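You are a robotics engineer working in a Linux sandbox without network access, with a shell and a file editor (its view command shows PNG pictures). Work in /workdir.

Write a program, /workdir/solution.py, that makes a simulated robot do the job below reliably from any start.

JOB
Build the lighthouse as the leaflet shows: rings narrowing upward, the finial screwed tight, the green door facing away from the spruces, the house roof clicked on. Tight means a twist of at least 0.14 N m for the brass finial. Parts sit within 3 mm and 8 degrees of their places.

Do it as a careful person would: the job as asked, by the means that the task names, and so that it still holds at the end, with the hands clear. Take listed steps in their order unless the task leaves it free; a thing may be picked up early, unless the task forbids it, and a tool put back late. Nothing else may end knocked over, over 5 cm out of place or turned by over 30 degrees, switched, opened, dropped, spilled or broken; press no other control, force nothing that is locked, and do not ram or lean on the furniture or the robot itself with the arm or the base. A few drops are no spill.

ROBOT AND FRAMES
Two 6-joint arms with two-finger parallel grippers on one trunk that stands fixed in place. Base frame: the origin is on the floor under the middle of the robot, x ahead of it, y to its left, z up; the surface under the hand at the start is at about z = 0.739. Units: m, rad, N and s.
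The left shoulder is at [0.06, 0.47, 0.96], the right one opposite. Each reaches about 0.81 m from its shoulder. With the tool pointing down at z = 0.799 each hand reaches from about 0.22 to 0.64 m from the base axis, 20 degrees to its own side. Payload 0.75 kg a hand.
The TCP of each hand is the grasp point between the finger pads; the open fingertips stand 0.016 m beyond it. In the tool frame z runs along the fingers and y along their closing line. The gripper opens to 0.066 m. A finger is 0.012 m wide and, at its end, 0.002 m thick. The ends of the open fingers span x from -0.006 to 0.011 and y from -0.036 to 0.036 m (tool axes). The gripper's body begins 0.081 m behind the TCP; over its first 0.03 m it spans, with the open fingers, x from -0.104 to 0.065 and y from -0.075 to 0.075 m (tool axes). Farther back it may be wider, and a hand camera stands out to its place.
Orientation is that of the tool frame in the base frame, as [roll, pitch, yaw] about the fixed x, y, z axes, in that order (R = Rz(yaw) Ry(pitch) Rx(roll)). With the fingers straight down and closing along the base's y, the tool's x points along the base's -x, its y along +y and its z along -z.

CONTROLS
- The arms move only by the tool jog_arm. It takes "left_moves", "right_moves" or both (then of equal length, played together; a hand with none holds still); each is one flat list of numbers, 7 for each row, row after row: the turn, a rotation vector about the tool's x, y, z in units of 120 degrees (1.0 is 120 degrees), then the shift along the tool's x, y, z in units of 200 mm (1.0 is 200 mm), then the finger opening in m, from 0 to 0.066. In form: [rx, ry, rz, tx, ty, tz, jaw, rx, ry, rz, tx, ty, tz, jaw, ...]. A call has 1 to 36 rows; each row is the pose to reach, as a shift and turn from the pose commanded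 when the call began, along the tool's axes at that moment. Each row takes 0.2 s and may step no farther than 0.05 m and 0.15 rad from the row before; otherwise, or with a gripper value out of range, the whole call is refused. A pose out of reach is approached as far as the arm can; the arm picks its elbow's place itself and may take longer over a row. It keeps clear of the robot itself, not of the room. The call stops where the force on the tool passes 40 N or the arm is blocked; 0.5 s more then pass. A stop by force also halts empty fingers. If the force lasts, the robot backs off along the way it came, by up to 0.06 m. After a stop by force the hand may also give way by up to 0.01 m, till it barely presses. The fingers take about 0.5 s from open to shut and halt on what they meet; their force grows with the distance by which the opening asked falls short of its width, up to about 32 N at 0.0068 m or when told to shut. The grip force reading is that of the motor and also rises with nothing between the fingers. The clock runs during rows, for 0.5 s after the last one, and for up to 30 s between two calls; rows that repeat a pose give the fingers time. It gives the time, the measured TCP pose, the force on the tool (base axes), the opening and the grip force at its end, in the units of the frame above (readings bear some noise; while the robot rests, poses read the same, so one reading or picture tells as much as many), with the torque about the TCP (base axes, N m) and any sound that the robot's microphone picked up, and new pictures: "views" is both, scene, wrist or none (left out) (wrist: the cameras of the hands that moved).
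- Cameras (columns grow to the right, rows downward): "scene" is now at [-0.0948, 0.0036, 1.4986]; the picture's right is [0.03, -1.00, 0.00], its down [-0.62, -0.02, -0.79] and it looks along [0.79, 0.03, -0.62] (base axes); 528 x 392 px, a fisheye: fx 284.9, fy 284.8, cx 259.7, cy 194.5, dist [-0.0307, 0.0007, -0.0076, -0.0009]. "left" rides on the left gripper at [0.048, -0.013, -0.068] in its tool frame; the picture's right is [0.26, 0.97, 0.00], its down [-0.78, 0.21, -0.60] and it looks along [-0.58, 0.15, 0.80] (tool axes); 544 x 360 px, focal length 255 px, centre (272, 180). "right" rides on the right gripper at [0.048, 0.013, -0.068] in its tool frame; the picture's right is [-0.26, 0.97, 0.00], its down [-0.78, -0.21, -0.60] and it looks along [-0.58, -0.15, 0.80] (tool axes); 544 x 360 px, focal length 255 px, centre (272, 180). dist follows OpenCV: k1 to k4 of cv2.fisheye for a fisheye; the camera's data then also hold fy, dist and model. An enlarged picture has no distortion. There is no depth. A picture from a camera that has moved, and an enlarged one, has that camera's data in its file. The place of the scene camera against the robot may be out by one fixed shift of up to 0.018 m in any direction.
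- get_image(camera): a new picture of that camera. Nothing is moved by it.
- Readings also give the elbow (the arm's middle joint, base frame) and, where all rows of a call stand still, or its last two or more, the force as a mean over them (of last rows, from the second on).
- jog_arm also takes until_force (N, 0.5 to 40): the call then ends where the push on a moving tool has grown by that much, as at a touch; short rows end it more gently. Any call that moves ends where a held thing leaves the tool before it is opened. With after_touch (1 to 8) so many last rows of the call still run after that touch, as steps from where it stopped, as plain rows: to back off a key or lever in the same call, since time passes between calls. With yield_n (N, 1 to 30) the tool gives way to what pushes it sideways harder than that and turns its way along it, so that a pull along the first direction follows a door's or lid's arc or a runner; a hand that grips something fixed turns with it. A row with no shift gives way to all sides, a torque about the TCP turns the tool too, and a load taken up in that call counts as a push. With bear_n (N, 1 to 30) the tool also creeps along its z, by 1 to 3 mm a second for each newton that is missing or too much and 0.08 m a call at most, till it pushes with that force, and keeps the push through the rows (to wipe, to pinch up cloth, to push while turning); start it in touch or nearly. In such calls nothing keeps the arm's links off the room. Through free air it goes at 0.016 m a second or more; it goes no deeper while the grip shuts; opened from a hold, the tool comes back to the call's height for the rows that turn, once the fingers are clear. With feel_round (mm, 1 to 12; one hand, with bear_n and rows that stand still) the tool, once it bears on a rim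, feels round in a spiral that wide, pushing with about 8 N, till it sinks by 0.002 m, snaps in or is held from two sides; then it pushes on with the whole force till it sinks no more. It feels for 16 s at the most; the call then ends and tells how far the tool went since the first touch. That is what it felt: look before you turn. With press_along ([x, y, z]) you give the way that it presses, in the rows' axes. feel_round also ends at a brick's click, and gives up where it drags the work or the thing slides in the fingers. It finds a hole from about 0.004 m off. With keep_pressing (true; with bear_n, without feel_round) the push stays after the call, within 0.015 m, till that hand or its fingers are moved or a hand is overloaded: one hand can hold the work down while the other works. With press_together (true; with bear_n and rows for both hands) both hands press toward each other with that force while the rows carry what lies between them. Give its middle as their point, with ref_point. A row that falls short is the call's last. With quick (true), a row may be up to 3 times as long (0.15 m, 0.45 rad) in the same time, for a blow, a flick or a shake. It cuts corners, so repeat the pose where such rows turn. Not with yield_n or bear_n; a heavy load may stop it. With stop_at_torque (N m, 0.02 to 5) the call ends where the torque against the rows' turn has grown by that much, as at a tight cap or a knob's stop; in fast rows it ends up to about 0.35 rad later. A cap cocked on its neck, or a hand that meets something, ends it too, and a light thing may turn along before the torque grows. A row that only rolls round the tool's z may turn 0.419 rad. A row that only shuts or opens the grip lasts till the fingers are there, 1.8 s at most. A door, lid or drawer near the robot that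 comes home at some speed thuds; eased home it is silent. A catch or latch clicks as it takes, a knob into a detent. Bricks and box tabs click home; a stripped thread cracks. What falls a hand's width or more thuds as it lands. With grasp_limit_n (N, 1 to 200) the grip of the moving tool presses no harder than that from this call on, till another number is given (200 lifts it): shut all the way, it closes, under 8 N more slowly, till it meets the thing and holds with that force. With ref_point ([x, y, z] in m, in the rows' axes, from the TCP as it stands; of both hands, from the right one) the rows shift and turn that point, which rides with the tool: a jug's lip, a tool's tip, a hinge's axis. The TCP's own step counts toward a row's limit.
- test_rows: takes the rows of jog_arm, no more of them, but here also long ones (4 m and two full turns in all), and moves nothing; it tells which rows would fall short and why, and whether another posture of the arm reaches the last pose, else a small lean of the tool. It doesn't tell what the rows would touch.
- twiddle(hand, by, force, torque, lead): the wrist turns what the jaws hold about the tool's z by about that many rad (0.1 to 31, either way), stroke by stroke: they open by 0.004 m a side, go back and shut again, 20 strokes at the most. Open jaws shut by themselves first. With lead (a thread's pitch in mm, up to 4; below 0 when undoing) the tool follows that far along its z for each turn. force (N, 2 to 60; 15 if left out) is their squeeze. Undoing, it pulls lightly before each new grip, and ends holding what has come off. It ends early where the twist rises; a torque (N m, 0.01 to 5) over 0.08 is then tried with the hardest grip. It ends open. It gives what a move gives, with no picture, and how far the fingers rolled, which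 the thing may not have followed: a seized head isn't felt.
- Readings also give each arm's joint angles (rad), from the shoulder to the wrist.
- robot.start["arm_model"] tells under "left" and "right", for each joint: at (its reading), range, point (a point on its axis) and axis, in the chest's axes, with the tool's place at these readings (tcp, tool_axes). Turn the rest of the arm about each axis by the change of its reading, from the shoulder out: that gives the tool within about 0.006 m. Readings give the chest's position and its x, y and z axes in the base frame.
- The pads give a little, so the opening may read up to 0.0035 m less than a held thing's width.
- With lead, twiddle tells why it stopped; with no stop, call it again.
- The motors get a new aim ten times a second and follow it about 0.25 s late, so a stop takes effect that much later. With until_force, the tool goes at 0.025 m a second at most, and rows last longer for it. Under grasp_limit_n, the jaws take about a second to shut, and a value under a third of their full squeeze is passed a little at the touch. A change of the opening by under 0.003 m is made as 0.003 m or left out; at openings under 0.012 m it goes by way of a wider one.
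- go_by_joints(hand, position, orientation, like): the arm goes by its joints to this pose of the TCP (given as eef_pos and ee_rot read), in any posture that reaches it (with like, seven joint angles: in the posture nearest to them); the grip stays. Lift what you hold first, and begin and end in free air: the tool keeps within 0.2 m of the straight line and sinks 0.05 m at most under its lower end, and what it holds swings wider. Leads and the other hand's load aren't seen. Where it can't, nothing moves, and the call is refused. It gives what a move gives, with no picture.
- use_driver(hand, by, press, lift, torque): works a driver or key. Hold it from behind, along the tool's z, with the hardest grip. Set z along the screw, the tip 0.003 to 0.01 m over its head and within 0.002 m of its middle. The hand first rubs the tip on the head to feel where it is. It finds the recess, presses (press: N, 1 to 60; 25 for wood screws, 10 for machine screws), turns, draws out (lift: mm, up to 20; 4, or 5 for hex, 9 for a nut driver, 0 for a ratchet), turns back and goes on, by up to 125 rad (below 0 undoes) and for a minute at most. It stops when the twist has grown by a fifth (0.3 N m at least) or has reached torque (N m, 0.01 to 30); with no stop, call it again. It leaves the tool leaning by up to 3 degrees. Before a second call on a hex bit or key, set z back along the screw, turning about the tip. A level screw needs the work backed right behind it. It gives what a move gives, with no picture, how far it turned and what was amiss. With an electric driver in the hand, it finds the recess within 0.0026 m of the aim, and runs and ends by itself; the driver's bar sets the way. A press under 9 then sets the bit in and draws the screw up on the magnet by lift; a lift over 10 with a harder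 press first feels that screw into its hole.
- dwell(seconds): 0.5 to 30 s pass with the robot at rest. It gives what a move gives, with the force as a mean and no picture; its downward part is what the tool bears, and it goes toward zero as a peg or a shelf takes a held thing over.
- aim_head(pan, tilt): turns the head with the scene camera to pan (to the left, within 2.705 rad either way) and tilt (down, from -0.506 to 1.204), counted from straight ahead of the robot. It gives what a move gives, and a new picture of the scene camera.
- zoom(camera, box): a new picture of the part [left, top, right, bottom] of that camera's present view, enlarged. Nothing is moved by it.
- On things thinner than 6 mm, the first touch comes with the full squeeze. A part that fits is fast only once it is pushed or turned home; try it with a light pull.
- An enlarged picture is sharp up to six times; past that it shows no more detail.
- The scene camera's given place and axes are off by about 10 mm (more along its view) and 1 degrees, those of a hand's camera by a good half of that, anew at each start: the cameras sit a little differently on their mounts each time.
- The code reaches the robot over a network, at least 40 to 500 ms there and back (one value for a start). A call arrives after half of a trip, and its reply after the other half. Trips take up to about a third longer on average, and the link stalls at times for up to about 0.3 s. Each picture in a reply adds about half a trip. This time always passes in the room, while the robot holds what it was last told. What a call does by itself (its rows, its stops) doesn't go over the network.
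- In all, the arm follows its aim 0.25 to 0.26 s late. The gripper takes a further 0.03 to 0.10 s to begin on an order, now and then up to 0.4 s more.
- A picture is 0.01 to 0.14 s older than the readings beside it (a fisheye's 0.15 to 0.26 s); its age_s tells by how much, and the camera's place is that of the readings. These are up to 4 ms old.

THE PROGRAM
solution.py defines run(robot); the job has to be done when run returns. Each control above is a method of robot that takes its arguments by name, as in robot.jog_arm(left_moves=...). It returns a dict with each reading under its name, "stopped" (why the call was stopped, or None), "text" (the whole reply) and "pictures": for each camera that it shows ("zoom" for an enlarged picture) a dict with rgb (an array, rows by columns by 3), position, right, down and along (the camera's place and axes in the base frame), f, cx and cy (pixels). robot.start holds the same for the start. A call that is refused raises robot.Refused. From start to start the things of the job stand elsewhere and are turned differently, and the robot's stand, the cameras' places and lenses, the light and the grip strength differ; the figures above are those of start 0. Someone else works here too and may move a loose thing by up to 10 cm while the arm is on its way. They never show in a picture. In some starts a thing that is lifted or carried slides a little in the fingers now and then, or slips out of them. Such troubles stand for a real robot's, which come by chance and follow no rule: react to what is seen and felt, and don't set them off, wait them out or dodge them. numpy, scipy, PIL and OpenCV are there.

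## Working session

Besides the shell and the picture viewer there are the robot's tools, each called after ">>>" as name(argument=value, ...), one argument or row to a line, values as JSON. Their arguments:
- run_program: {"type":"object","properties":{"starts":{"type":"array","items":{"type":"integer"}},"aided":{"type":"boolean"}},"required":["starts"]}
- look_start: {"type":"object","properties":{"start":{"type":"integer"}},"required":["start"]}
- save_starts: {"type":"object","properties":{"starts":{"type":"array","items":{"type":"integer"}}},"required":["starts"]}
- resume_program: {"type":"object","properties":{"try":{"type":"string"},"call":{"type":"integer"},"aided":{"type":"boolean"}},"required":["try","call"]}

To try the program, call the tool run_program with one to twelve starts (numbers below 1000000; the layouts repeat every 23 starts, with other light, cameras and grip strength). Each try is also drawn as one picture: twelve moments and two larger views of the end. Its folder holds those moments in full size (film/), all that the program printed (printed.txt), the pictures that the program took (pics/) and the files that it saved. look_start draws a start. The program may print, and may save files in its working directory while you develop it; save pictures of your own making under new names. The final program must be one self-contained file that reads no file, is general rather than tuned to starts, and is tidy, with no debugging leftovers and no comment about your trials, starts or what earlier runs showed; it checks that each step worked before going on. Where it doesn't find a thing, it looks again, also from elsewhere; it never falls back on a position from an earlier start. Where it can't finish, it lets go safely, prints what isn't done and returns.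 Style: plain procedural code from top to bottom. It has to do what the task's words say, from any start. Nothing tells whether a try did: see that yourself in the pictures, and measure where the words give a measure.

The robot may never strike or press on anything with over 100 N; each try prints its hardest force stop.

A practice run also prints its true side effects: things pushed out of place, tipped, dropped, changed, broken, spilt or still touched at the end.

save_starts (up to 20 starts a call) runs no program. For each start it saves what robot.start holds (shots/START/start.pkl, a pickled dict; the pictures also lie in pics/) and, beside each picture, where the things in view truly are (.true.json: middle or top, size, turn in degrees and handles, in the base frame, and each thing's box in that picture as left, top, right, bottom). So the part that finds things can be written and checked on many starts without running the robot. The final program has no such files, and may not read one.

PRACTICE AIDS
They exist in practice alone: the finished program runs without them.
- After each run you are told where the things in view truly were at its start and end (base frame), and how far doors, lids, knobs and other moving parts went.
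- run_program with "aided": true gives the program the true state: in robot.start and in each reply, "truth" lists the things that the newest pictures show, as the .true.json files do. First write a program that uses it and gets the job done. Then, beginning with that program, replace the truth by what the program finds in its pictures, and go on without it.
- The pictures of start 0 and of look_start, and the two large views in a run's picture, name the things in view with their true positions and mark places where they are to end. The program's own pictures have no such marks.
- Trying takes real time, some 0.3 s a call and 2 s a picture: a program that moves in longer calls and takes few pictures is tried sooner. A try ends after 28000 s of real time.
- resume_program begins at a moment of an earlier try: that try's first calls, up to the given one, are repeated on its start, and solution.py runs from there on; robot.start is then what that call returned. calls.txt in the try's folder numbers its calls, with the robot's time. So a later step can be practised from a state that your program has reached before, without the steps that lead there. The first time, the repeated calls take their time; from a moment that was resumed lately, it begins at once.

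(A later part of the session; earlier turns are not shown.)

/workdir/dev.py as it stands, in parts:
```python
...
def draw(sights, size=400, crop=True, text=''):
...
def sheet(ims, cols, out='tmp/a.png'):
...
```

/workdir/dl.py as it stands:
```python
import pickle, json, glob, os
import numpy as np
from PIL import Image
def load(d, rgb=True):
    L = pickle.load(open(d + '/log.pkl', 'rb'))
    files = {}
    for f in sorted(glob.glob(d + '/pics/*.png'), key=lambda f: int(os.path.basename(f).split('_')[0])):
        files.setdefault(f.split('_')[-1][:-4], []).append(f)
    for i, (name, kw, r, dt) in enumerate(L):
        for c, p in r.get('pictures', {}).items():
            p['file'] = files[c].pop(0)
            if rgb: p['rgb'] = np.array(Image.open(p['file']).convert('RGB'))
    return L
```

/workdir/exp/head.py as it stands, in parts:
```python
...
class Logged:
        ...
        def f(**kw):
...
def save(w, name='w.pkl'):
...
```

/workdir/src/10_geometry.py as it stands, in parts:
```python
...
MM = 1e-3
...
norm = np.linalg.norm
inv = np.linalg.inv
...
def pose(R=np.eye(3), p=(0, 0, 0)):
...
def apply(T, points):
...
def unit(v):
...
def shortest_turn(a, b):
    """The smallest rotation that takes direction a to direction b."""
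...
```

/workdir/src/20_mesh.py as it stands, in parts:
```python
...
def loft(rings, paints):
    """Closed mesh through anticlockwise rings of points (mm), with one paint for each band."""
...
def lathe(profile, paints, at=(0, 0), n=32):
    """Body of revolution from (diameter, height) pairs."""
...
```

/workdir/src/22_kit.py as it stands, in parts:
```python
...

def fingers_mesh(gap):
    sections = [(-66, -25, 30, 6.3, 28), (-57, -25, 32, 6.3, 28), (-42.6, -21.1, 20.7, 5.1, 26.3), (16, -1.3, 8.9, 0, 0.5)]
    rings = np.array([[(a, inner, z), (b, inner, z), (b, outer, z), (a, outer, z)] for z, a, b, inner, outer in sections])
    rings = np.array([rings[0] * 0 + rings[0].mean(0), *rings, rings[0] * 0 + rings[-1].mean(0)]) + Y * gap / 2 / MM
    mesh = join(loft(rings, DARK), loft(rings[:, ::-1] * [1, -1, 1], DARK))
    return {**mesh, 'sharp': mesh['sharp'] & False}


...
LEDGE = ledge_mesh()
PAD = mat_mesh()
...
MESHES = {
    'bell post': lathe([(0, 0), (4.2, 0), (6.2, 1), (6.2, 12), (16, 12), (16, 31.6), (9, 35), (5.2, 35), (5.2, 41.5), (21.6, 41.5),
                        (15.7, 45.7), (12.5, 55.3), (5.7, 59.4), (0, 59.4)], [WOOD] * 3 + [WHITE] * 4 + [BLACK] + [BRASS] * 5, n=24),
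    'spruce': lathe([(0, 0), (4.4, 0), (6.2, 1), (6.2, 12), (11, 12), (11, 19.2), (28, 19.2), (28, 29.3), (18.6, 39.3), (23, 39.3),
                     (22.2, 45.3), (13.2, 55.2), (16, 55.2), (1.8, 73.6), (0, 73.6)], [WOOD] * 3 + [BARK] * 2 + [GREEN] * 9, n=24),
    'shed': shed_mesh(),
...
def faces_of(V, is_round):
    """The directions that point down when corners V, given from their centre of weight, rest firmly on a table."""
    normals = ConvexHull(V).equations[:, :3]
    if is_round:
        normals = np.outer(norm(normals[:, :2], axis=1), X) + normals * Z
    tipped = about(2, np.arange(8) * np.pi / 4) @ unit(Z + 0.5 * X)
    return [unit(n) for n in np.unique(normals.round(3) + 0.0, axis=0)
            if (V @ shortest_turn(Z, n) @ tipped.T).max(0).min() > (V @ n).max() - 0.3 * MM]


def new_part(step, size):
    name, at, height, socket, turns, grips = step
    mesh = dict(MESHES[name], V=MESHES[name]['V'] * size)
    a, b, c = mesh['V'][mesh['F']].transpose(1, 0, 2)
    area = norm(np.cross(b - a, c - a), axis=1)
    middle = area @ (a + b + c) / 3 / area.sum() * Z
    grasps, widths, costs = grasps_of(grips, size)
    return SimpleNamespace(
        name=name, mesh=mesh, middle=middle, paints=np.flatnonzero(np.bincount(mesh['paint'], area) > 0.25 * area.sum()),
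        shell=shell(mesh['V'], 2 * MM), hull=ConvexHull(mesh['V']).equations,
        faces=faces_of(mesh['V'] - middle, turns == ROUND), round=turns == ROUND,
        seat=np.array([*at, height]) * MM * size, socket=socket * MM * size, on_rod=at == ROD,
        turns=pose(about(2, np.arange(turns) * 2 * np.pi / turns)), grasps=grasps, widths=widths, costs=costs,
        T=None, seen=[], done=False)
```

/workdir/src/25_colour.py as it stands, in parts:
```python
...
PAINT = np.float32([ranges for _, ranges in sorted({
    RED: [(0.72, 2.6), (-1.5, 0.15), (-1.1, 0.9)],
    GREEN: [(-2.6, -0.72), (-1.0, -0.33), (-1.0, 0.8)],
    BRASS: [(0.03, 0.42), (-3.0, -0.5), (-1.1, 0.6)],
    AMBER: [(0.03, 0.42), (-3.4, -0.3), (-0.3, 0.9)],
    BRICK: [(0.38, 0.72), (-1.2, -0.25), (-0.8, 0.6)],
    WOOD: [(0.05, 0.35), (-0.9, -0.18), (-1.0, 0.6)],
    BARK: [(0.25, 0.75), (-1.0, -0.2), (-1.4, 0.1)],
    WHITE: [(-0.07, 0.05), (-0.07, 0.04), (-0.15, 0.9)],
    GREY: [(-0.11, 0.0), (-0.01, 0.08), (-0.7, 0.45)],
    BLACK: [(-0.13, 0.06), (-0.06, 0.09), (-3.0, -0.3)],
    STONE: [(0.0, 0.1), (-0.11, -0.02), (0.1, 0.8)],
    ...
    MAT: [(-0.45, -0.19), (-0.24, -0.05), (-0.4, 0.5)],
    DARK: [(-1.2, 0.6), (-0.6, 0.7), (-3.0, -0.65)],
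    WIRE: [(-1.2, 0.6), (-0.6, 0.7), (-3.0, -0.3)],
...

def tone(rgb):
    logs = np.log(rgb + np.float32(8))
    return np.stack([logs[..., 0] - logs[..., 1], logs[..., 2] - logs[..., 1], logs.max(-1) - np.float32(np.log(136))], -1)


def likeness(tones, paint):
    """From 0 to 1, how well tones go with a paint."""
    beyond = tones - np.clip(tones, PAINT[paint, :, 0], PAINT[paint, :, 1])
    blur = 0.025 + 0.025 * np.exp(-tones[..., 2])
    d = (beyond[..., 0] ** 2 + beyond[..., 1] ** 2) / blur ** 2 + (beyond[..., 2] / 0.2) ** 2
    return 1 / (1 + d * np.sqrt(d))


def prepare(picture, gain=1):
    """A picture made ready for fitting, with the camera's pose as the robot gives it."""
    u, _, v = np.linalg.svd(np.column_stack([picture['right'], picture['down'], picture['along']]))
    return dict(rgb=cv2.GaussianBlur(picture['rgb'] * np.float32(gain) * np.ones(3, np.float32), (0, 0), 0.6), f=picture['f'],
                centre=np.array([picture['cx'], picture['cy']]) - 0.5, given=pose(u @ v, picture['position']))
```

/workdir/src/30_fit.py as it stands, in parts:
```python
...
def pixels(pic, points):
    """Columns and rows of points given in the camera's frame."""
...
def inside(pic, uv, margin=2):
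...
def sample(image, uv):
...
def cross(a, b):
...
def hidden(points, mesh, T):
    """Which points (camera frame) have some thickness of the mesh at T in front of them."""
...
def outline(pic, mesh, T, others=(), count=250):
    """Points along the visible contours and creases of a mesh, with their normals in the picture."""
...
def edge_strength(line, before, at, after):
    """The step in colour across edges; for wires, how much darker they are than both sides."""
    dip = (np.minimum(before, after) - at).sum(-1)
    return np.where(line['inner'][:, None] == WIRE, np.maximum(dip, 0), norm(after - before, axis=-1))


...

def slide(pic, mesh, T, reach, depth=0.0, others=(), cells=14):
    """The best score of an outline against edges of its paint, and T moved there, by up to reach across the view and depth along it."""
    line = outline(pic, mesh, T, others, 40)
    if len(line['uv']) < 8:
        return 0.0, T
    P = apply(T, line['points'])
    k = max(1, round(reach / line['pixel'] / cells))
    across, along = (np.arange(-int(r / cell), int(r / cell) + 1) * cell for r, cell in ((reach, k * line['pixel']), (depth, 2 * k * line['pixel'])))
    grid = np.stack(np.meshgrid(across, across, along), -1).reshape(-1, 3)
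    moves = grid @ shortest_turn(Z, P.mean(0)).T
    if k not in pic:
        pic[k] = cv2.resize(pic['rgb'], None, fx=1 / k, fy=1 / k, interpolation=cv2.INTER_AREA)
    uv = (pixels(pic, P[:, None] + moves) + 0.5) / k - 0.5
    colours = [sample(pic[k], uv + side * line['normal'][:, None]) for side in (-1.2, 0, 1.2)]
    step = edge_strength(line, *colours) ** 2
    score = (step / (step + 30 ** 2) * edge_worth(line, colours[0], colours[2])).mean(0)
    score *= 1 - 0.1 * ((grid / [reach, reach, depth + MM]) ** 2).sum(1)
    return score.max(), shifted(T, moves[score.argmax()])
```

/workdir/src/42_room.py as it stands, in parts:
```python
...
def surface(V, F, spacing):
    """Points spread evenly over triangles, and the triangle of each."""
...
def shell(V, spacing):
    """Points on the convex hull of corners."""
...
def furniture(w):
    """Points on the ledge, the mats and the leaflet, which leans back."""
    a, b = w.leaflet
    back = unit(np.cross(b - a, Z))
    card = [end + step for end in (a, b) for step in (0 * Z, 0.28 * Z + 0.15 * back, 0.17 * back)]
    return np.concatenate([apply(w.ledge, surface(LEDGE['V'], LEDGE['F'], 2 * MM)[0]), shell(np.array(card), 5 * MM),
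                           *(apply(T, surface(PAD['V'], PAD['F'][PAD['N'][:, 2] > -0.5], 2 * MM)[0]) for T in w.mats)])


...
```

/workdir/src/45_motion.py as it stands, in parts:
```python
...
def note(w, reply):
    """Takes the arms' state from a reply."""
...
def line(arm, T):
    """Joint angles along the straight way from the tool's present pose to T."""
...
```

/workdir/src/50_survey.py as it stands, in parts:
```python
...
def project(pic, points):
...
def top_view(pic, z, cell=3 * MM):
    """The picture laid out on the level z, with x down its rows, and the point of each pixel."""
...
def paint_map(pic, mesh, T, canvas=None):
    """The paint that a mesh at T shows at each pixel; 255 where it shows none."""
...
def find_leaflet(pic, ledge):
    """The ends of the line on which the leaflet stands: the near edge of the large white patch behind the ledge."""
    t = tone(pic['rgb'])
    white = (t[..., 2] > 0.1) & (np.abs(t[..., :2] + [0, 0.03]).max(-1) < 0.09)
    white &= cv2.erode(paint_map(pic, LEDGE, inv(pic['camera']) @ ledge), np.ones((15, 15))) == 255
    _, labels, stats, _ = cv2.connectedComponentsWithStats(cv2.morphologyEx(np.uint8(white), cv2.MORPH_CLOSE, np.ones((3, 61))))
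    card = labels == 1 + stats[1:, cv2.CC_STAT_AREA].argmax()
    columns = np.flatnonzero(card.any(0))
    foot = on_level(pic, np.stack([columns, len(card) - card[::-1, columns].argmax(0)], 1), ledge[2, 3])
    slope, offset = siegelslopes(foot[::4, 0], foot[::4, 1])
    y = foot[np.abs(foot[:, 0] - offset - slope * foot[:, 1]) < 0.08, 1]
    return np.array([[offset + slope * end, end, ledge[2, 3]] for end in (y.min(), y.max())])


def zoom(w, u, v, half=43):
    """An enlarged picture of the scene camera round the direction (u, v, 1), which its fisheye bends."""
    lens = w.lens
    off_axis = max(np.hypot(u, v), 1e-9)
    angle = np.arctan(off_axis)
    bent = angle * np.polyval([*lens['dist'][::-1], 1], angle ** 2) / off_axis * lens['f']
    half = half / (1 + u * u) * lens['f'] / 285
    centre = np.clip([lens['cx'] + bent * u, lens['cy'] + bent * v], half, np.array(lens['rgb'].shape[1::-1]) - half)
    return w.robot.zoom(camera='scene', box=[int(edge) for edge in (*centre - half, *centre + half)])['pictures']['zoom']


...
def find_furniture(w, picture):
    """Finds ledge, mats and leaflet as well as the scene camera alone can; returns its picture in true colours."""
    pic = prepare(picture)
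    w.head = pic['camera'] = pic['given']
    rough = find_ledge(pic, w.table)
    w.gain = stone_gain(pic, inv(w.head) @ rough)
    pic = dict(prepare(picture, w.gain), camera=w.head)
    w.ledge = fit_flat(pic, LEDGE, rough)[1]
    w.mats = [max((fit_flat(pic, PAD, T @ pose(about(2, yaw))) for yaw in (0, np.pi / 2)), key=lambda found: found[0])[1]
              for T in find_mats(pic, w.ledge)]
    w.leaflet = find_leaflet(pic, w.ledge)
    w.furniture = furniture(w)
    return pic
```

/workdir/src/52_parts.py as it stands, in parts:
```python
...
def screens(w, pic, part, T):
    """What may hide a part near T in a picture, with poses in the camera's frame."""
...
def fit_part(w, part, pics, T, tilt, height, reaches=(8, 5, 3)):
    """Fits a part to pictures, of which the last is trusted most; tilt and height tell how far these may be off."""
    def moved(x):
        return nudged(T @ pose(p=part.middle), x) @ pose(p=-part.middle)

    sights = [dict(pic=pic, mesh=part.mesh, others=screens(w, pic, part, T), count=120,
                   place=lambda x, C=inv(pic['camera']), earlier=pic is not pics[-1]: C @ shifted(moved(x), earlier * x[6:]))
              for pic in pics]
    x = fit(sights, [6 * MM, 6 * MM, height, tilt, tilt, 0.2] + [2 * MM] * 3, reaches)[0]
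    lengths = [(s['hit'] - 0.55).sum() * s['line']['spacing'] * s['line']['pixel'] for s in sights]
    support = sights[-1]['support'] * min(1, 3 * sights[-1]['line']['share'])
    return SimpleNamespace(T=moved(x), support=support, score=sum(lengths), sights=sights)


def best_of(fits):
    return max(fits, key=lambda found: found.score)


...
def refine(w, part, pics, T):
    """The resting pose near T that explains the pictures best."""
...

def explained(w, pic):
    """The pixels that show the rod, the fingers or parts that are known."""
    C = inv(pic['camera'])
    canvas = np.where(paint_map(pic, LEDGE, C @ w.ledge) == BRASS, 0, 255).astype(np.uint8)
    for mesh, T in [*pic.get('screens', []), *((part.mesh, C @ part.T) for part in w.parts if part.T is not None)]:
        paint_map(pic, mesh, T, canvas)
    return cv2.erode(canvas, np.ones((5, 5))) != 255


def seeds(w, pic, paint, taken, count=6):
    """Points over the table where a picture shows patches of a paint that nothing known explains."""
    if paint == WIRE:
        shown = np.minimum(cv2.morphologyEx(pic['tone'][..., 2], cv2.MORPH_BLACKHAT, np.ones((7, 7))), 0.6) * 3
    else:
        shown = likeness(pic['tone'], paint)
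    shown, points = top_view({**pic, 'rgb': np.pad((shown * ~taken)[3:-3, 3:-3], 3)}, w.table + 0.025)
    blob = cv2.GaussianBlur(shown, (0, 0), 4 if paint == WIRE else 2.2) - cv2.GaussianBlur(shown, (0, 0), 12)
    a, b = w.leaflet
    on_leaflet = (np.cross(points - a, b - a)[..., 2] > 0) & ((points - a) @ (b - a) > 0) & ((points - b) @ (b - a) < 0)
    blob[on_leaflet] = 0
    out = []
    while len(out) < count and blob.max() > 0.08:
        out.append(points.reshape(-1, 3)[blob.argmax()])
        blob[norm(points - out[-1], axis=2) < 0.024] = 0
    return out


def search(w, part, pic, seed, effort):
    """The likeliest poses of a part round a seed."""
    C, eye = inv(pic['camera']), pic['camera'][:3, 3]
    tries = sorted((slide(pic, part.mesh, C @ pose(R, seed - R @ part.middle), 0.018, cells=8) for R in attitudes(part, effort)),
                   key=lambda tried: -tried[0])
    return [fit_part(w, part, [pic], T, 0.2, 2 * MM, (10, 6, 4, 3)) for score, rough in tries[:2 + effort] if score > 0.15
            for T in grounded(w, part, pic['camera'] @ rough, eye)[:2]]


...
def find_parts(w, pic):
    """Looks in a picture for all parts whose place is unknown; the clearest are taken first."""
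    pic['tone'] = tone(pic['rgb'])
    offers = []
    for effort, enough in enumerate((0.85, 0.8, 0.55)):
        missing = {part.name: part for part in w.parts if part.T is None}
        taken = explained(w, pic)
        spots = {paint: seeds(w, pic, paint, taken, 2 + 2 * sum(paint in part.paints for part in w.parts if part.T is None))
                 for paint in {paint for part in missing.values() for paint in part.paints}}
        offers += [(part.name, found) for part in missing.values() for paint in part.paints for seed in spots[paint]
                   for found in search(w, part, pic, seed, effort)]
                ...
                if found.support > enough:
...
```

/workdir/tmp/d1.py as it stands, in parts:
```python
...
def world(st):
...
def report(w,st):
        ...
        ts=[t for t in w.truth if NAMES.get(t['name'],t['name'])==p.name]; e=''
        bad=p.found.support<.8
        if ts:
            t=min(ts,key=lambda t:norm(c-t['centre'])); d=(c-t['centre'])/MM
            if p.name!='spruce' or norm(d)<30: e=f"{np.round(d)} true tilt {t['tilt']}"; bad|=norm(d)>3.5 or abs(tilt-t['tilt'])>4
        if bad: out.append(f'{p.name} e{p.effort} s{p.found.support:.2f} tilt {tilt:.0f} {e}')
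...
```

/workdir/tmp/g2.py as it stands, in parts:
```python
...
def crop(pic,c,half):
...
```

View /workdir/tmp/det2.png

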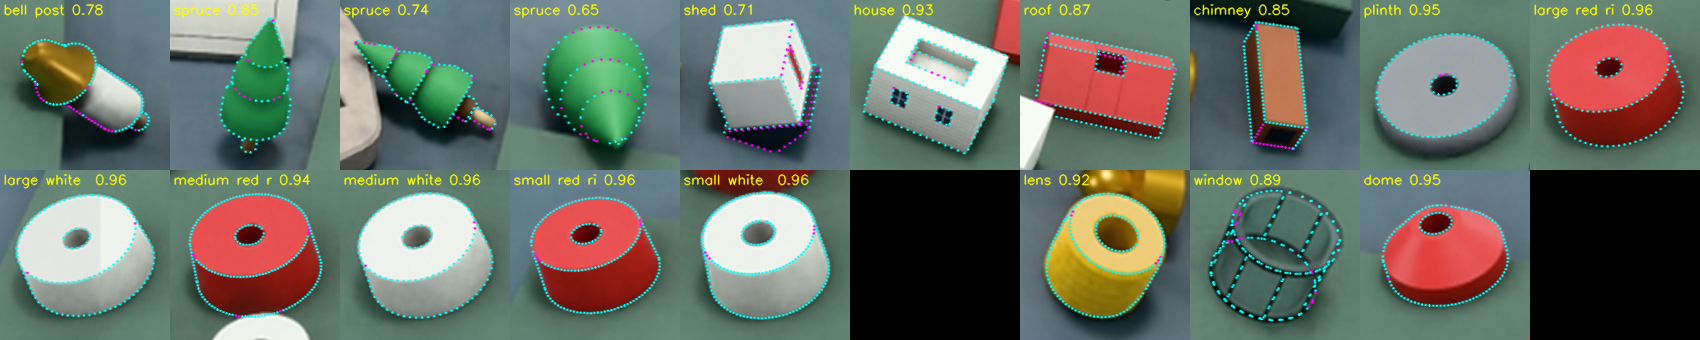

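```bash
cd /workdir && python3 - <<'E'
s=open('src/22_kit.py').read()
old=s[s.index("    return [unit(n) for n in np.unique"):s.index("def new_part")]
s=s.replace(old,'''    faces = []
    for n in sorted(normals, key=lambda n: (V @ n).max()):
        if all(n @ face < 0.98 for face in faces) and (V @ shortest_turn(Z, n) @ tipped.T).max(0).min() > (V @ n).max() - 0.3 * MM:
            faces.append(n)
    return faces


''')
open('src/22_kit.py','w').write(s)
s=open('src/25_colour.py').read()
i=s.index('def tone'); j=s.index('def prepare')
s=s[:i]+'''def tone(rgb):
    r, g, b = np.moveaxis(np.log(rgb + np.float32(8)), -1, 0)
    return r - g, b - g, np.maximum(np.maximum(r, g), b) - np.float32(np.log(136))


def likeness(tones, paint):
    """From 0 to 1, how well tones go with a paint."""
    red, blue, light = (np.maximum(np.maximum(PAINT[paint, k, 0] - t, t - PAINT[paint, k, 1]), 0) for k, t in enumerate(tones))
    d = (red ** 2 + blue ** 2) / (0.025 + 0.025 * np.exp(-tones[2])) ** 2 + (light / 0.2) ** 2
    return 1 / (1 + d * np.sqrt(d))


'''+s[j:]
open('src/25_colour.py','w').write(s)
s=open('src/50_survey.py').read()
s=s.replace("""    t = tone(pic['rgb'])
    white = (t[..., 2] > 0.1) & (np.abs(t[..., :2] + [0, 0.03]).max(-1) < 0.09)""","""    red, blue, light = tone(pic['rgb'])
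    white = (light > 0.1) & (np.abs(red) < 0.09) & (np.abs(blue + 0.03) < 0.09)""")
open('src/50_survey.py','w').write(s)
s=open('src/52_parts.py').read()
s=s.replace("pic['tone'][..., 2]","pic['tone'][2]")
open('src/52_parts.py','w').write(s)
s=open('src/30_fit.py').read()
s=s.replace("""    dip = (np.minimum(before, after) - at).sum(-1)
    return np.where(line['inner'][:, None] == WIRE, np.maximum(dip, 0), norm(after - before, axis=-1))""","""    dip, step = (values @ np.ones(3, np.float32) for values in (np.minimum(before, after) - at, (after - before) ** 2))
    return np.where(line['inner'][:, None] == WIRE, np.maximum(dip, 0), np.sqrt(step))""")
open('src/30_fit.py','w').write(s)
E
cat > tmp/d2.py <<'E'
exec(open('tmp/d1.py').read().split("if __name__")[0])
st=int(sys.argv[1]); w,pic=world(st); Ts=pickle.load(open(f'tmp/det{st}.pkl','rb')); pic['tone']=tone(pic['rgb']); ims=[]
for p,T in zip(w.parts,Ts): p.T=T
for k in map(int,sys.argv[2:]):
    p=w.parts[k]; keep=p.T; p.T=None; taken=explained(w,pic); fs=[]
    for paint in p.paints:
        S=seeds(w,pic,paint,taken,4); print(p.name,paint,np.round(S,3)[:,:2].tolist() if S else None)
        for e in range(3): fs+=[(e,f) for s in S for f in search(w,p,pic,s,e)]
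    fs.sort(key=lambda f:-f[1].score); fs=fs[:4]; fs.append(('r',refine(w,p,[pic],fs[0][1].T)))
    ims+=[draw(f.sights,170,text=f'e{e} {f.support:.2f} {f.score*1e3:.0f}') for e,f in fs]; p.T=keep
sheet(ims,10)
E
export OMP_NUM_THREADS=1 OPENBLAS_NUM_THREADS=1; python3 tmp/d2.py 2 15 19
```

```text
gallery 9 [[0.461, 0.01], [0.467, -0.014], [0.479, -0.074], [0.389, 0.322]]
finial 2 [[0.848, -0.419], [0.848, -0.395], [0.848, -0.443], [0.836, -0.554]]
```

View /workdir/tmp/a.png

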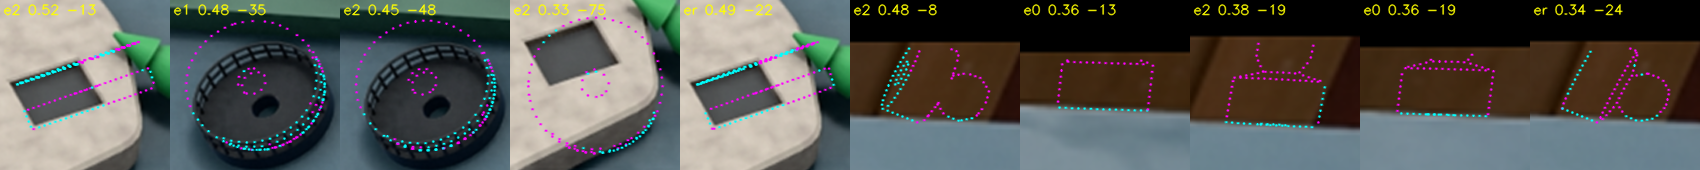

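```bash
cd /workdir && python3 - <<'E'
s=open('src/22_kit.py').read()
s=s.replace("""BRASS),
}
""","""BRASS),
}
BLURRED = {**MESHES, 'gallery': lathe([(0, 0), (53, 0), (53, 19.5), (0, 19.5)], BLACK)}
""")
s=s.replace("    mesh = dict(MESHES[name], V=MESHES[name]['V'] * size)\n","    mesh, blurred = (dict(meshes[name], V=meshes[name]['V'] * size) for meshes in (MESHES, BLURRED))\n")
s=s.replace("name=name, mesh=mesh,","name=name, mesh=mesh, blurred=blurred,")
open('src/22_kit.py','w').write(s)
s=open('src/52_parts.py').read()
s=s.replace("slide(pic, part.mesh, C @ pose(R, seed","slide(pic, part.blurred, C @ pose(R, seed")
i=s.index('def explained'); j=s.index('def search')
s=s[:i]+'''def explained(w, pic):
    """Masks of what is known in a picture: the fingers and the parts found; the ledge's paints."""
    C = inv(pic['camera'])
    canvas = np.full(pic['rgb'].shape[:2], 255, np.uint8)
    for mesh, T in [*pic.get('screens', []), *((part.mesh, C @ part.T) for part in w.parts if part.T is not None)]:
        paint_map(pic, mesh, T, canvas)
    return canvas != 255, paint_map(pic, LEDGE, C @ w.ledge)


def seeds(w, pic, paint, known, count):
    """Points over the table where a picture shows patches of a paint that nothing known explains."""
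    if paint == WIRE:
        shown = np.minimum(cv2.morphologyEx(pic['tone'][2], cv2.MORPH_BLACKHAT, np.ones((7, 7))), 0.6) * 3
    else:
        shown = likeness(pic['tone'], paint)
    taken = cv2.dilate(np.uint8(known[0] | (known[1] == (SHADE if paint >= GREY else BRASS))), np.ones((5, 5)))
    shown, points = top_view({**pic, 'rgb': np.pad((shown * (1 - taken))[3:-3, 3:-3], 3)}, w.table + 0.025)
    blob = (cv2.GaussianBlur(shown, (0, 0), 4 if paint >= GREY else 2.2) - cv2.GaussianBlur(shown, (0, 0), 12)) * w.tabletop
    out = []
    while len(out) < count and blob.max() > 0.08:
        out.append(points.reshape(-1, 3)[blob.argmax()])
        blob[norm(points - out[-1], axis=2) < 0.024] = 0
    return out


'''+s[j:]
s=s.replace("taken = explained(w, pic)","known = explained(w, pic)").replace("seeds(w, pic, paint, taken, 2","seeds(w, pic, paint, known, 2")
open('src/52_parts.py','w').write(s)
s=open('src/50_survey.py').read()
s=s.replace('''def zoom(w,''','''def find_tabletop(pic, leaflet):
    """The pixels of a top view that lie over the table and not behind the leaflet."""
    a, b = leaflet
    view, points = top_view(pic, a[2])
    red, blue, light = tone(view)
    alike = np.uint8(np.hypot(red - np.median(red), blue - np.median(blue)) + (light < -1.5) < 0.15)
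    top = cv2.fillConvexPoly(0 * alike, cv2.convexHull(cv2.findNonZero(cv2.erode(alike, np.ones((7, 7))))), 1) > 0
    return top & ((np.cross(points - a, b - a)[..., 2] < 0.02 * norm(b - a)) | (points[..., 1] < a[1]) | (points[..., 1] > b[1]))


def zoom(w,''')
s=s.replace("""    w.leaflet = find_leaflet(pic, w.ledge)
""","""    w.leaflet = find_leaflet(pic, w.ledge)
    w.tabletop = find_tabletop(pic, w.leaflet)
""")
open('src/50_survey.py','w').write(s)
E
sed -i 's/norm(d)>3.5/norm(d)>5/' tmp/d1.py
cat > par.sh <<'E'
#!/bin/bash
# par.sh script args... : run script on each arg, two at a time
export OMP_NUM_THREADS=1 OPENBLAS_NUM_THREADS=1
s=$1; shift; printf '%s\n' "$@" | xargs -P2 -n1 python3 $s
E
chmod +x par.sh; ./par.sh tmp/d1.py {0..11}
```

```text
36 s 0 shed e2 s0.75 tilt 0 [-1. -1.  0.] true tilt 0 | gallery MISSING
43 s 1 spruce e2 s0.78 tilt 0  | shed e2 s0.74 tilt 0 [-1. -1. -1.] true tilt 0 | chimney e2 s0.79 tilt 0 [-1. -1.  0.] true tilt 0 | plinth e1 s0.84 tilt 180 [ 2. -0. -2.] true tilt 0 | gallery e2 s0.57 tilt 4 [-1. -1. -1.] true tilt 0 | window e1 s0.84 tilt 180 [ 0. -1. -0.] true tilt 0 | finial e2 s0.73 tilt 0 
43 s 2 bell post e2 s0.78 tilt 54  | spruce e2 s0.74 tilt 74  | spruce e2 s0.65 tilt 68  | shed e2 s0.71 tilt 144 [-4. -1. -1.] true tilt 144 | gallery e2 s0.56 tilt 137 [-8. -5. 13.] true tilt 0 | finial MISSING
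41 s 3 spruce e2 s0.75 tilt 0 [ 2. -1. -1.] true tilt 0 | shed e2 s0.69 tilt 89 [ 3. -0.  0.] true tilt 89 | gallery MISSING | window e1 s0.83 tilt 180 [ 1. -1. -1.] true tilt 0 | finial e2 s0.71 tilt 0 
16 s 4 spruce e2 s0.75 tilt 54 [ 3.  1. -1.] true tilt 53 | spruce e2 s0.77 tilt 0  | spruce e2 s0.75 tilt 0  | gallery MISSING | window e2 s0.76 tilt 180 [ 2. -0. -1.] true tilt 0 | finial e2 s0.78 tilt 0 
36 s 5 shed e2 s0.73 tilt 85 [-3. -1. -1.] true tilt 85 | plinth e2 s0.80 tilt 23 [2. 1. 0.] true tilt 22 | large white ring e0 s0.96 tilt 0 [ 5.  3. -1.] true tilt 0 | gallery e2 s0.61 tilt 133 [-4. -5. 14.] true tilt 0 | finial e2 s0.75 tilt 0 
48 s 6 shed e2 s0.78 tilt 0 [ 2. -0.  1.] true tilt 0 | chimney e2 s0.75 tilt 0 [ 1. -1.  0.] true tilt 0 | gallery e2 s0.55 tilt 0 [-4.  0.  0.] true tilt 0 | window e2 s0.79 tilt 0 [ 1. -1. -0.] true tilt 0 | finial e2 s0.76 tilt 0 
43 s 7 spruce e2 s0.77 tilt 0  | shed e2 s0.73 tilt 0 [ 3. -1.  0.] true tilt 0 | large red ring e2 s0.77 tilt 0 [ 1. -0. -1.] true tilt 0 | gallery e2 s0.55 tilt 5 [-1. -0. -0.] true tilt 0 | dome e2 s0.79 tilt 0 [0. 1. 0.] true tilt 0
36 s 8 spruce e2 s0.75 tilt 0  | shed e2 s0.75 tilt 144 [ 1. -0. -1.] true tilt 144 | house e0 s0.89 tilt 0 [ 3. -2. -5.] true tilt 0 | chimney e2 s0.76 tilt 0 [-0.  1. -0.] true tilt 0 | gallery e2 s0.60 tilt 180 [ 1. -1. -0.] true tilt 0 | window e0 s0.90 tilt 180 [-0. -0. -1.] true tilt 0 | finial e2 s0.77 tilt 0 
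70 s 9 bell post e2 s0.80 tilt 0  | spruce e2 s0.60 tilt 74 [ 1. -1.  0.] true tilt 75 | shed e2 s0.71 tilt 89 [ 0.  0. -0.] true tilt 89 | house e2 s0.66 tilt 102 [102. 402.  16.] true tilt 90 | chimney e2 s0.75 tilt 0 [ 0.  0. -0.] true tilt 0 | gallery MISSING
54 s 10 spruce e2 s0.72 tilt 100  | shed e2 s0.72 tilt 89 [-3. -1.  0.] true tilt 89 | house e2 s0.80 tilt 0 [-2. -0.  0.] true tilt 0 | plinth e2 s0.78 tilt 23 [1. 1. 1.] true tilt 21 | gallery e2 s0.62 tilt 82 [ 357. -129.   -0.] true tilt 0 | lens e0 s0.93 tilt 180 [-3.  0.  0.] true tilt 0 | finial e2 s0.75 tilt 0 
36 s 11 shed e2 s0.78 tilt 85 [ 1. -0. -0.] true tilt 85 | gallery e2 s0.57 tilt 97 [-20.  -9.  17.] true tilt 0 | finial e2 s0.70 tilt 0 
```

```bash
cd /workdir && cat > tmp/d3.py <<'E'
import sys,numpy as np
from PIL import Image
rows=[]
for k in map(int,sys.argv[1:]):
    rows.append(np.hstack([np.array(Image.open(f'tmp/det{st}.png').crop((k%10*170,k//10*170,k%10*170+170,k//10*170+170)).resize((160,160))) for st in range(12)]))
Image.fromarray(np.vstack(rows)).save('tmp/a.png')
E
python3 tmp/d3.py 0 4 5 7 15 19
```

```text
(no output)
```

View /workdir/tmp/a.png

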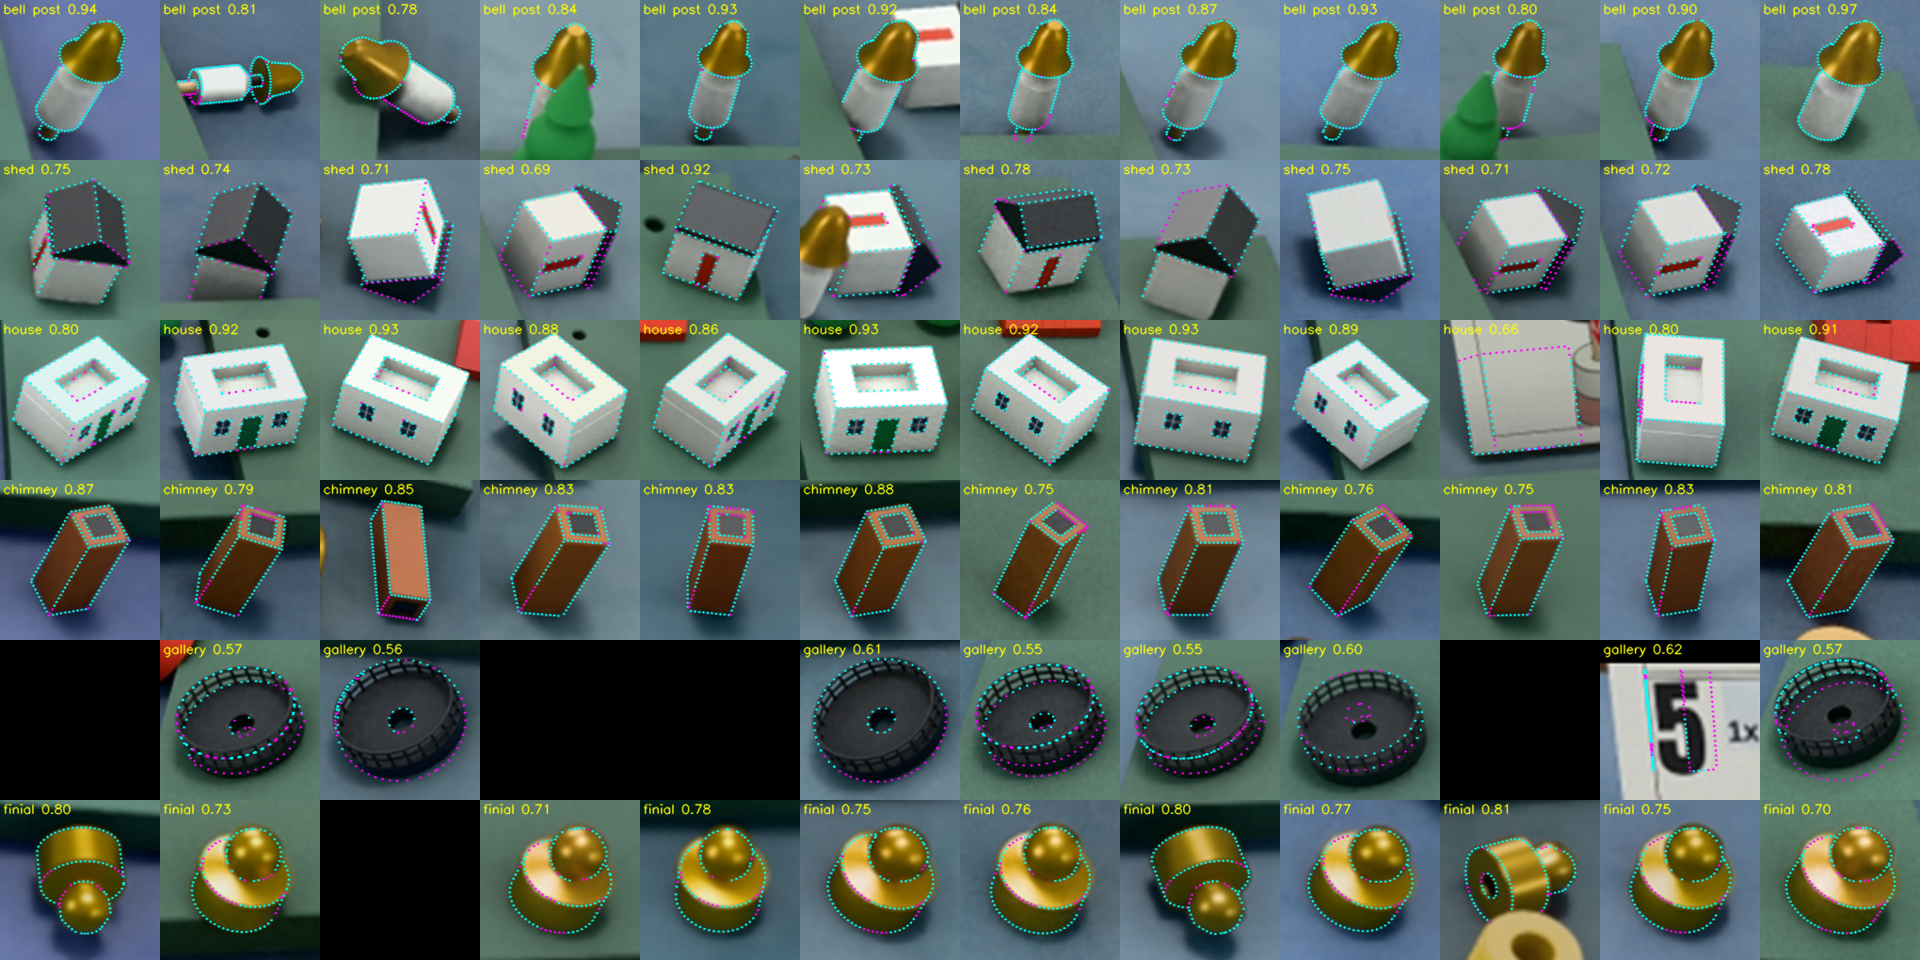

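```bash
cd /workdir && cat > tmp/d4.py <<'E'
exec(open('tmp/d1.py').read().split("if __name__")[0])
from collections import defaultdict
D=defaultdict(list); N='RED GREEN BRASS AMBER BRICK WOOD BARK WHITE GREY BLACK STONE SHADE MAT DARK WIRE'.split()
for st in range(12):
    w,pic=world(st); Ts=pickle.load(open(f'tmp/det{st}.pkl','rb'))
    for p,T in zip(w.parts,Ts): p.T=T
    if st==9: w.parts[5].T=None
    g=w.parts[15]; t=[t for t in w.truth if 'gallery' in t['name']]
    g.T=fit_part(w,g,[pic],pose(p=[*t[0]['centre'][:2],t[0]['foot_top_z'][0]]),1e-4,MM,(6,4,3)).T if t else None
    for p in w.parts:
        if p.T is None: continue
        L=outline(pic,p.mesh,inv(pic['camera'])@p.T,screens(w,pic,p,p.T))
        c=sample(pic['rgb'],(L['uv']-2*L['normal'])[None])[0]; o=sample(pic['rgb'],(L['uv']+2*L['normal'])[None])[0]
        for k in set(L['inner']): D[k].append(c[L['inner']==k])
        for k in set(L['outer']): D[k].append(o[L['outer']==k])
pickle.dump(D,open('tmp/cols.pkl','wb'))
E
cat > tmp/d5.py <<'E'
exec(open('dev.py').read())
N='RED GREEN BRASS AMBER BRICK WOOD BARK WHITE GREY BLACK STONE SHADE MAT DARK BG'.split()
D=pickle.load(open(sys.argv[1],'rb')); ims=[]
for k in sorted(D):
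    if k==WIRE: continue
    c=np.concatenate(D[k]); t=tone(c); l=likeness(t,k)
    print(f'{N[k]:6s} n={len(c):6d} mean like {l.mean():.2f}',*[np.round(np.percentile(a,[2,10,50,90,98]),2) for a in t])
E
python3 tmp/d4.py; python3 tmp/d5.py tmp/cols.pkl
```

```text
BG     n= 34571 mean like 0.65 [-1.31 -0.56 -0.23 -0.04  0.93] [-0.73 -0.24 -0.07  0.19  0.34] [-1.6  -1.02 -0.26  0.12  0.37]
RED    n= 15479 mean like 0.95 [0.47 0.76 1.01 1.61 2.1 ] [-1.05 -0.76 -0.2  -0.01  0.13] [-0.54 -0.35  0.34  0.55  0.58]
GREEN  n=  5553 mean like 0.92 [-1.72 -1.5  -1.13 -0.71 -0.47] [-0.8  -0.71 -0.56 -0.43 -0.23] [-0.91 -0.55 -0.1   0.19  0.35]
BRASS  n=  2256 mean like 0.90 [-0.08  0.01  0.17  0.25  0.3 ] [-2.27 -2.06 -1.37 -0.6  -0.16] [-0.98 -0.76 -0.28  0.48  0.59]
AMBER  n=  2335 mean like 1.00 [0.06 0.11 0.16 0.23 0.35] [-2.34 -2.02 -0.63 -0.41 -0.33] [-0.06  0.08  0.52  0.59  0.61]
BRICK  n=  2150 mean like 0.79 [0.04 0.28 0.42 0.54 0.6 ] [-1.04 -0.83 -0.46 -0.23 -0.03] [-0.98 -0.76 -0.31  0.36  0.39]
WOOD   n=   336 mean like 0.83 [-0.35 -0.06  0.11  0.17  0.21] [-0.78 -0.65 -0.41 -0.2  -0.07] [-1.35 -1.05 -0.64  0.41  0.56]
BARK   n=   164 mean like 0.80 [-0.85  0.1   0.34  0.44  0.49] [-1.02 -0.9  -0.62 -0.34 -0.26] [-1.88 -1.55 -0.73 -0.2  -0.1 ]
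WHITE  n= 14757 mean like 0.96 [-0.11 -0.06 -0.02 -0.    0.02] [-0.08 -0.06 -0.02  0.01  0.04] [-0.36 -0.07  0.44  0.61  0.67]
GREY   n=  3876 mean like 0.89 [-0.26 -0.15 -0.05 -0.03 -0.02] [-0.01  0.02  0.04  0.1   0.21] [-1.56 -0.83  0.12  0.28  0.31]
BLACK  n=  3756 mean like 0.53 [-0.86 -0.67 -0.16 -0.03 -0.  ] [-0.23 -0.15  0.02  0.24  0.4 ] [-2.   -1.62 -1.07 -0.27  0.11]
SHADE  n=   260 mean like 0.92 [-0.02  0.    0.05  0.24  0.31] [-0.26 -0.17 -0.03  0.01  0.02] [-0.55 -0.48 -0.36 -0.12  0.08]
DARK   n=   297 mean like 0.64 [-0.85 -0.72 -0.28 -0.06 -0.01] [-0.05 -0.02  0.14  0.3   0.35] [-1.1  -1.01 -0.58  0.28  0.53]
```

```bash
cd /workdir && python3 - <<'E'
s=open('src/25_colour.py').read()
s=s.replace("(0.025 + 0.025 * np.exp(-tones[2]))","(0.03 + 0.02 * np.exp(-1.5 * tones[2]))")
s=s.replace("RED: [(0.72, 2.6)","RED: [(0.62, 2.6)").replace("GREEN: [(-2.6, -0.72)","GREEN: [(-2.6, -0.65)").replace("BRICK: [(0.38, 0.72), (-1.2, -0.25), (-0.8, 0.6)]","BRICK: [(0.3, 0.68), (-1.2, -0.23), (-1.0, 0.6)]")
s=s.replace("BLACK: [(-0.13, 0.06), (-0.06, 0.09), (-3.0, -0.3)]","BLACK: [(-0.15, 0.06), (-0.06, 0.09), (-3.0, -0.15)]").replace("GREY: [(-0.11, 0.0), (-0.01, 0.08), (-0.7, 0.45)]","GREY: [(-0.11, 0.0), (-0.01, 0.08), (-0.9, 0.45)]").replace("(-0.07, 0.04), (-0.15, 0.9)]","(-0.07, 0.04), (-0.25, 0.9)]")
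s=s.replace("DARK: [(-1.2, 0.6), (-0.6, 0.7), (-3.0, -0.65)]","DARK: [(-1.2, 0.6), (-0.6, 0.7), (-3.0, -0.55)]")
open('src/25_colour.py','w').write(s)
s=open('src/30_fit.py').read()
s=s.replace('''    """The step in colour across edges; for wires, how much darker they are than both sides."""
    dip, step = (values @ np.ones(3, np.float32) for values in (np.minimum(before, after) - at, (after - before) ** 2))
    return np.where(line['inner'][:, None] == WIRE, np.maximum(dip, 0), np.sqrt(step))''','''    """The step in colour across edges, which counts more in the dark; for wires, how much darker they are than both sides."""
    dip, step, light = (v @ np.ones(3, np.float32) for v in (np.minimum(before, after) - at, (after - before) ** 2, before + after))
    return np.where(line['inner'][:, None] == WIRE, np.maximum(dip, 0), np.sqrt(step)) / np.minimum(0.25 + light / 800, 1)''')
s=s.replace('''def slide(''','''def filling(pic, mesh, T, others):
    """How well, from 0 to 1, the colours on the visible faces of a mesh go with their paints, and the area of these."""
    points, face = surface(mesh['V'], mesh['F'], 3.5 * MM)
    P = apply(T, points)
    area = -((mesh['N'][face] @ T[:3, :3].T) * unit(P)).sum(1) * (3.5 * MM) ** 2
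    seen = (area > 0) & inside(pic, pixels(pic, P)) & (mesh['paint'][face] != WIRE)
    for other, U in [(mesh, T), *others]:
        seen[seen] = ~hidden(P[seen], other, U)
    if not seen.any():
        return 1.0, 0.0
    alike = likeness(tone(sample(pic['rgb'], pixels(pic, P[None, seen]))[0]), mesh['paint'][face[seen]])
    return np.average(alike, weights=area[seen]), area[seen].sum()


def slide(''')
open('src/30_fit.py','w').write(s)
s=open('src/52_parts.py').read()
i=s.index("    lengths = [(s['hit']"); j=s.index("def best_of")
s=s[:i]+'''    score = 0.015 * (T[2, 2] > 0.8)
    for s in sights:
        line, (alike, area) = s['line'], filling(s['pic'], part.blurred, s['place'](x), s['others'])
        score += (s['hit'] - 0.55).sum() * line['spacing'] * line['pixel'] + (alike - 0.6) * area / (5 * MM)
        support = s['support'] * min(1, 3 * line['share']) * min(1, alike / 0.7)
    return SimpleNamespace(T=moved(x), support=support, score=score, sights=sights)


'''+s[j:]
i=s.index("def explained"); j=s.index("def seeds")
s=s[:i]+'''def explained(w, pic):
    """The pixels that show the fingers or known parts, and the paints of the ledge and the leaflet."""
    C = inv(pic['camera'])
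    canvas = np.full(pic['rgb'].shape[:2], 255, np.uint8)
    for mesh, T in [*pic.get('screens', []), *((part.mesh, C @ part.T) for part in w.parts if part.T is not None)]:
        paint_map(pic, mesh, T, canvas)
    return canvas != 255, paint_map(pic, LEDGE, C @ w.ledge, paint_map(pic, leaflet_mesh(*w.leaflet), C))


'''+s[j:]
s=s.replace("(known[1] == (SHADE if paint >= GREY else BRASS))","(known[1] == (SHADE if paint >= WHITE else BRASS))")
open('src/52_parts.py','w').write(s)
s=open('src/22_kit.py').read()
s=s.replace('''def fingers_mesh''','''def leaflet_mesh(a, b):
    """The leaflet on its stand, leaning back from the line between a and b."""
    back = unit(np.cross(b - a, Z))
    ring = np.array([0 * Z, 280 * Z + 150 * back, 170 * back])
    return loft([end / MM + ring * k + ring.mean(0) * (1 - k) for end, k in ((a, 0), (a, 1), (b, 1), (b, 0))], SHADE)


def fingers_mesh''')
open('src/22_kit.py','w').write(s)
s=open('src/42_room.py').read()
i=s.index('    """Points on the ledge, the mats'); j=s.index("                           *(apply(T, surface(PAD")
s=s[:i]+'''    """Points on the ledge, the leaflet and the mats."""
    return np.concatenate([apply(w.ledge, surface(LEDGE['V'], LEDGE['F'], 2 * MM)[0]), shell(leaflet_mesh(*w.leaflet)['V'], 5 * MM),
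'''+s[j:]
open('src/42_room.py','w').write(s)
E
sed -i 's/bad=p.found.support<.8/bad=p.found.support<.72/' tmp/d1.py; ./par.sh tmp/d1.py {0..11}; python3 tmp/d3.py 15 17; cp tmp/a.png tmp/b.png;  python3 tmp/d2.py 2 15 19
```

```text
42 s 0 chimney MISSING | gallery e2 s0.64 tilt 180 [ 3. -0.  0.] true tilt 0
42 s 1 gallery e2 s0.65 tilt 180 [ 1. -0. -1.] true tilt 0
48 s 2 gallery e2 s0.59 tilt 180 [ 5.  3. -1.] true tilt 0 | finial MISSING
48 s 3 gallery e2 s0.66 tilt 180 [-1.  1. -1.] true tilt 0
15 s 4 gallery e2 s0.56 tilt 180 [ 1.  1. -0.] true tilt 0
35 s 5 large white ring e0 s0.97 tilt 0 [ 5.  2. -1.] true tilt 0 | gallery e2 s0.59 tilt 177 [ 6.  3. -2.] true tilt 0
21 s 6 gallery e2 s0.72 tilt 180 [-3.  1. -0.] true tilt 0
16 s 8 house e0 s0.90 tilt 0 [ 3. -2. -5.] true tilt 0 | gallery e2 s0.64 tilt 180 [ 2. -1. -1.] true tilt 0
35 s 7 gallery e2 s0.65 tilt 180 [-0.  1. -0.] true tilt 0
35 s 10 gallery e2 s0.56 tilt 0 [ 2.  1. -0.] true tilt 0
65 s 9 house e2 s0.56 tilt 159 [-125.  133.   31.] true tilt 90 | gallery e2 s0.56 tilt 0 [ 1. -0. -0.] true tilt 0
14 s 11 gallery e2 s0.57 tilt 0 [-1.  1. -0.] true tilt 0
gallery 9 [[0.38, 0.328], [0.437, -0.137], [0.368, 0.307], [0.563, -0.182]]
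finial 2 [[0.848, -0.416], [0.848, -0.44], [0.848, -0.392], [0.839, -0.554]]
```

View /workdir/tmp/b.png

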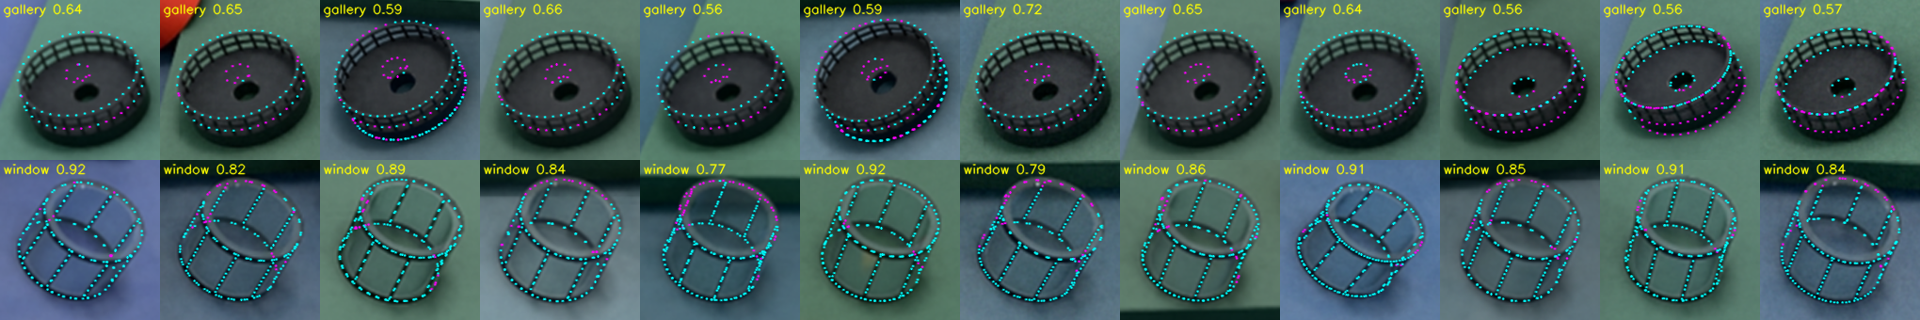

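View /workdir/tmp/a.png

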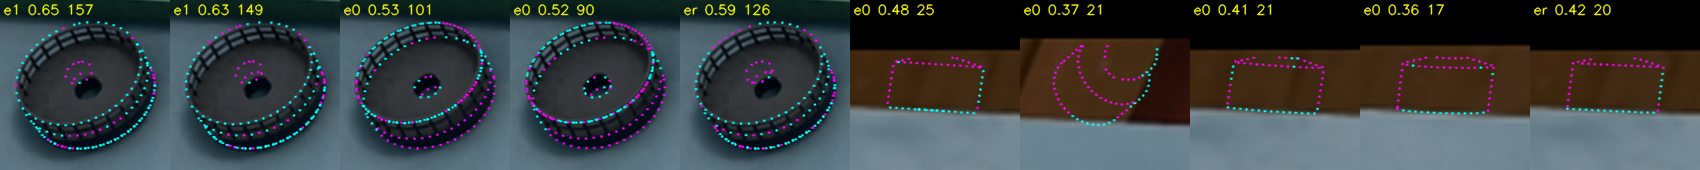

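```bash
cd /workdir && cat > tmp/d6.py <<'E'
exec(open('tmp/d1.py').read().split("if __name__")[0])
ims=[]
for st in (0,2,5,9):
    w,pic=world(st); t=[t for t in w.truth if 'gallery' in t['name']][0]; u,v=project(pic,np.array(t['centre'])).astype(int)
    ims.append(cv2.resize(np.uint8(255*np.clip(pic['rgb'][v-65:v+65,u-65:u+65]/160,0,1)**.6),(360,360),interpolation=cv2.INTER_CUBIC))
w=SimpleNamespace(**pickle.load(open('tmp/w1.pkl','rb'))); L=load('data/e6_1'); t=[t for t in w.truth0 if 'gallery' in t['name']][0]; c=apply(w.from_truth,t['centre'])
for n,kw,r,dt in L:
    if 'left_eef_pos' in r: note(w,r)
    if n=='get_image' and kw['camera']=='left' and len(ims)<8:
        a=w.arms['left']; pic=dict(prepare(r['pictures']['left'],a.gain),camera=a.tcp@a.mount); u,v=project(pic,c).astype(int)
        if inside(pic,np.array([u,v]),42): ims.append(cv2.resize(np.uint8(255*np.clip(pic['rgb'][v-42:v+42,u-42:u+42]/200,0,1)**.6),(360,360),interpolation=cv2.INTER_CUBIC))
sheet(ims,4)
E
python3 tmp/d6.py
```

```text
(no output)
```

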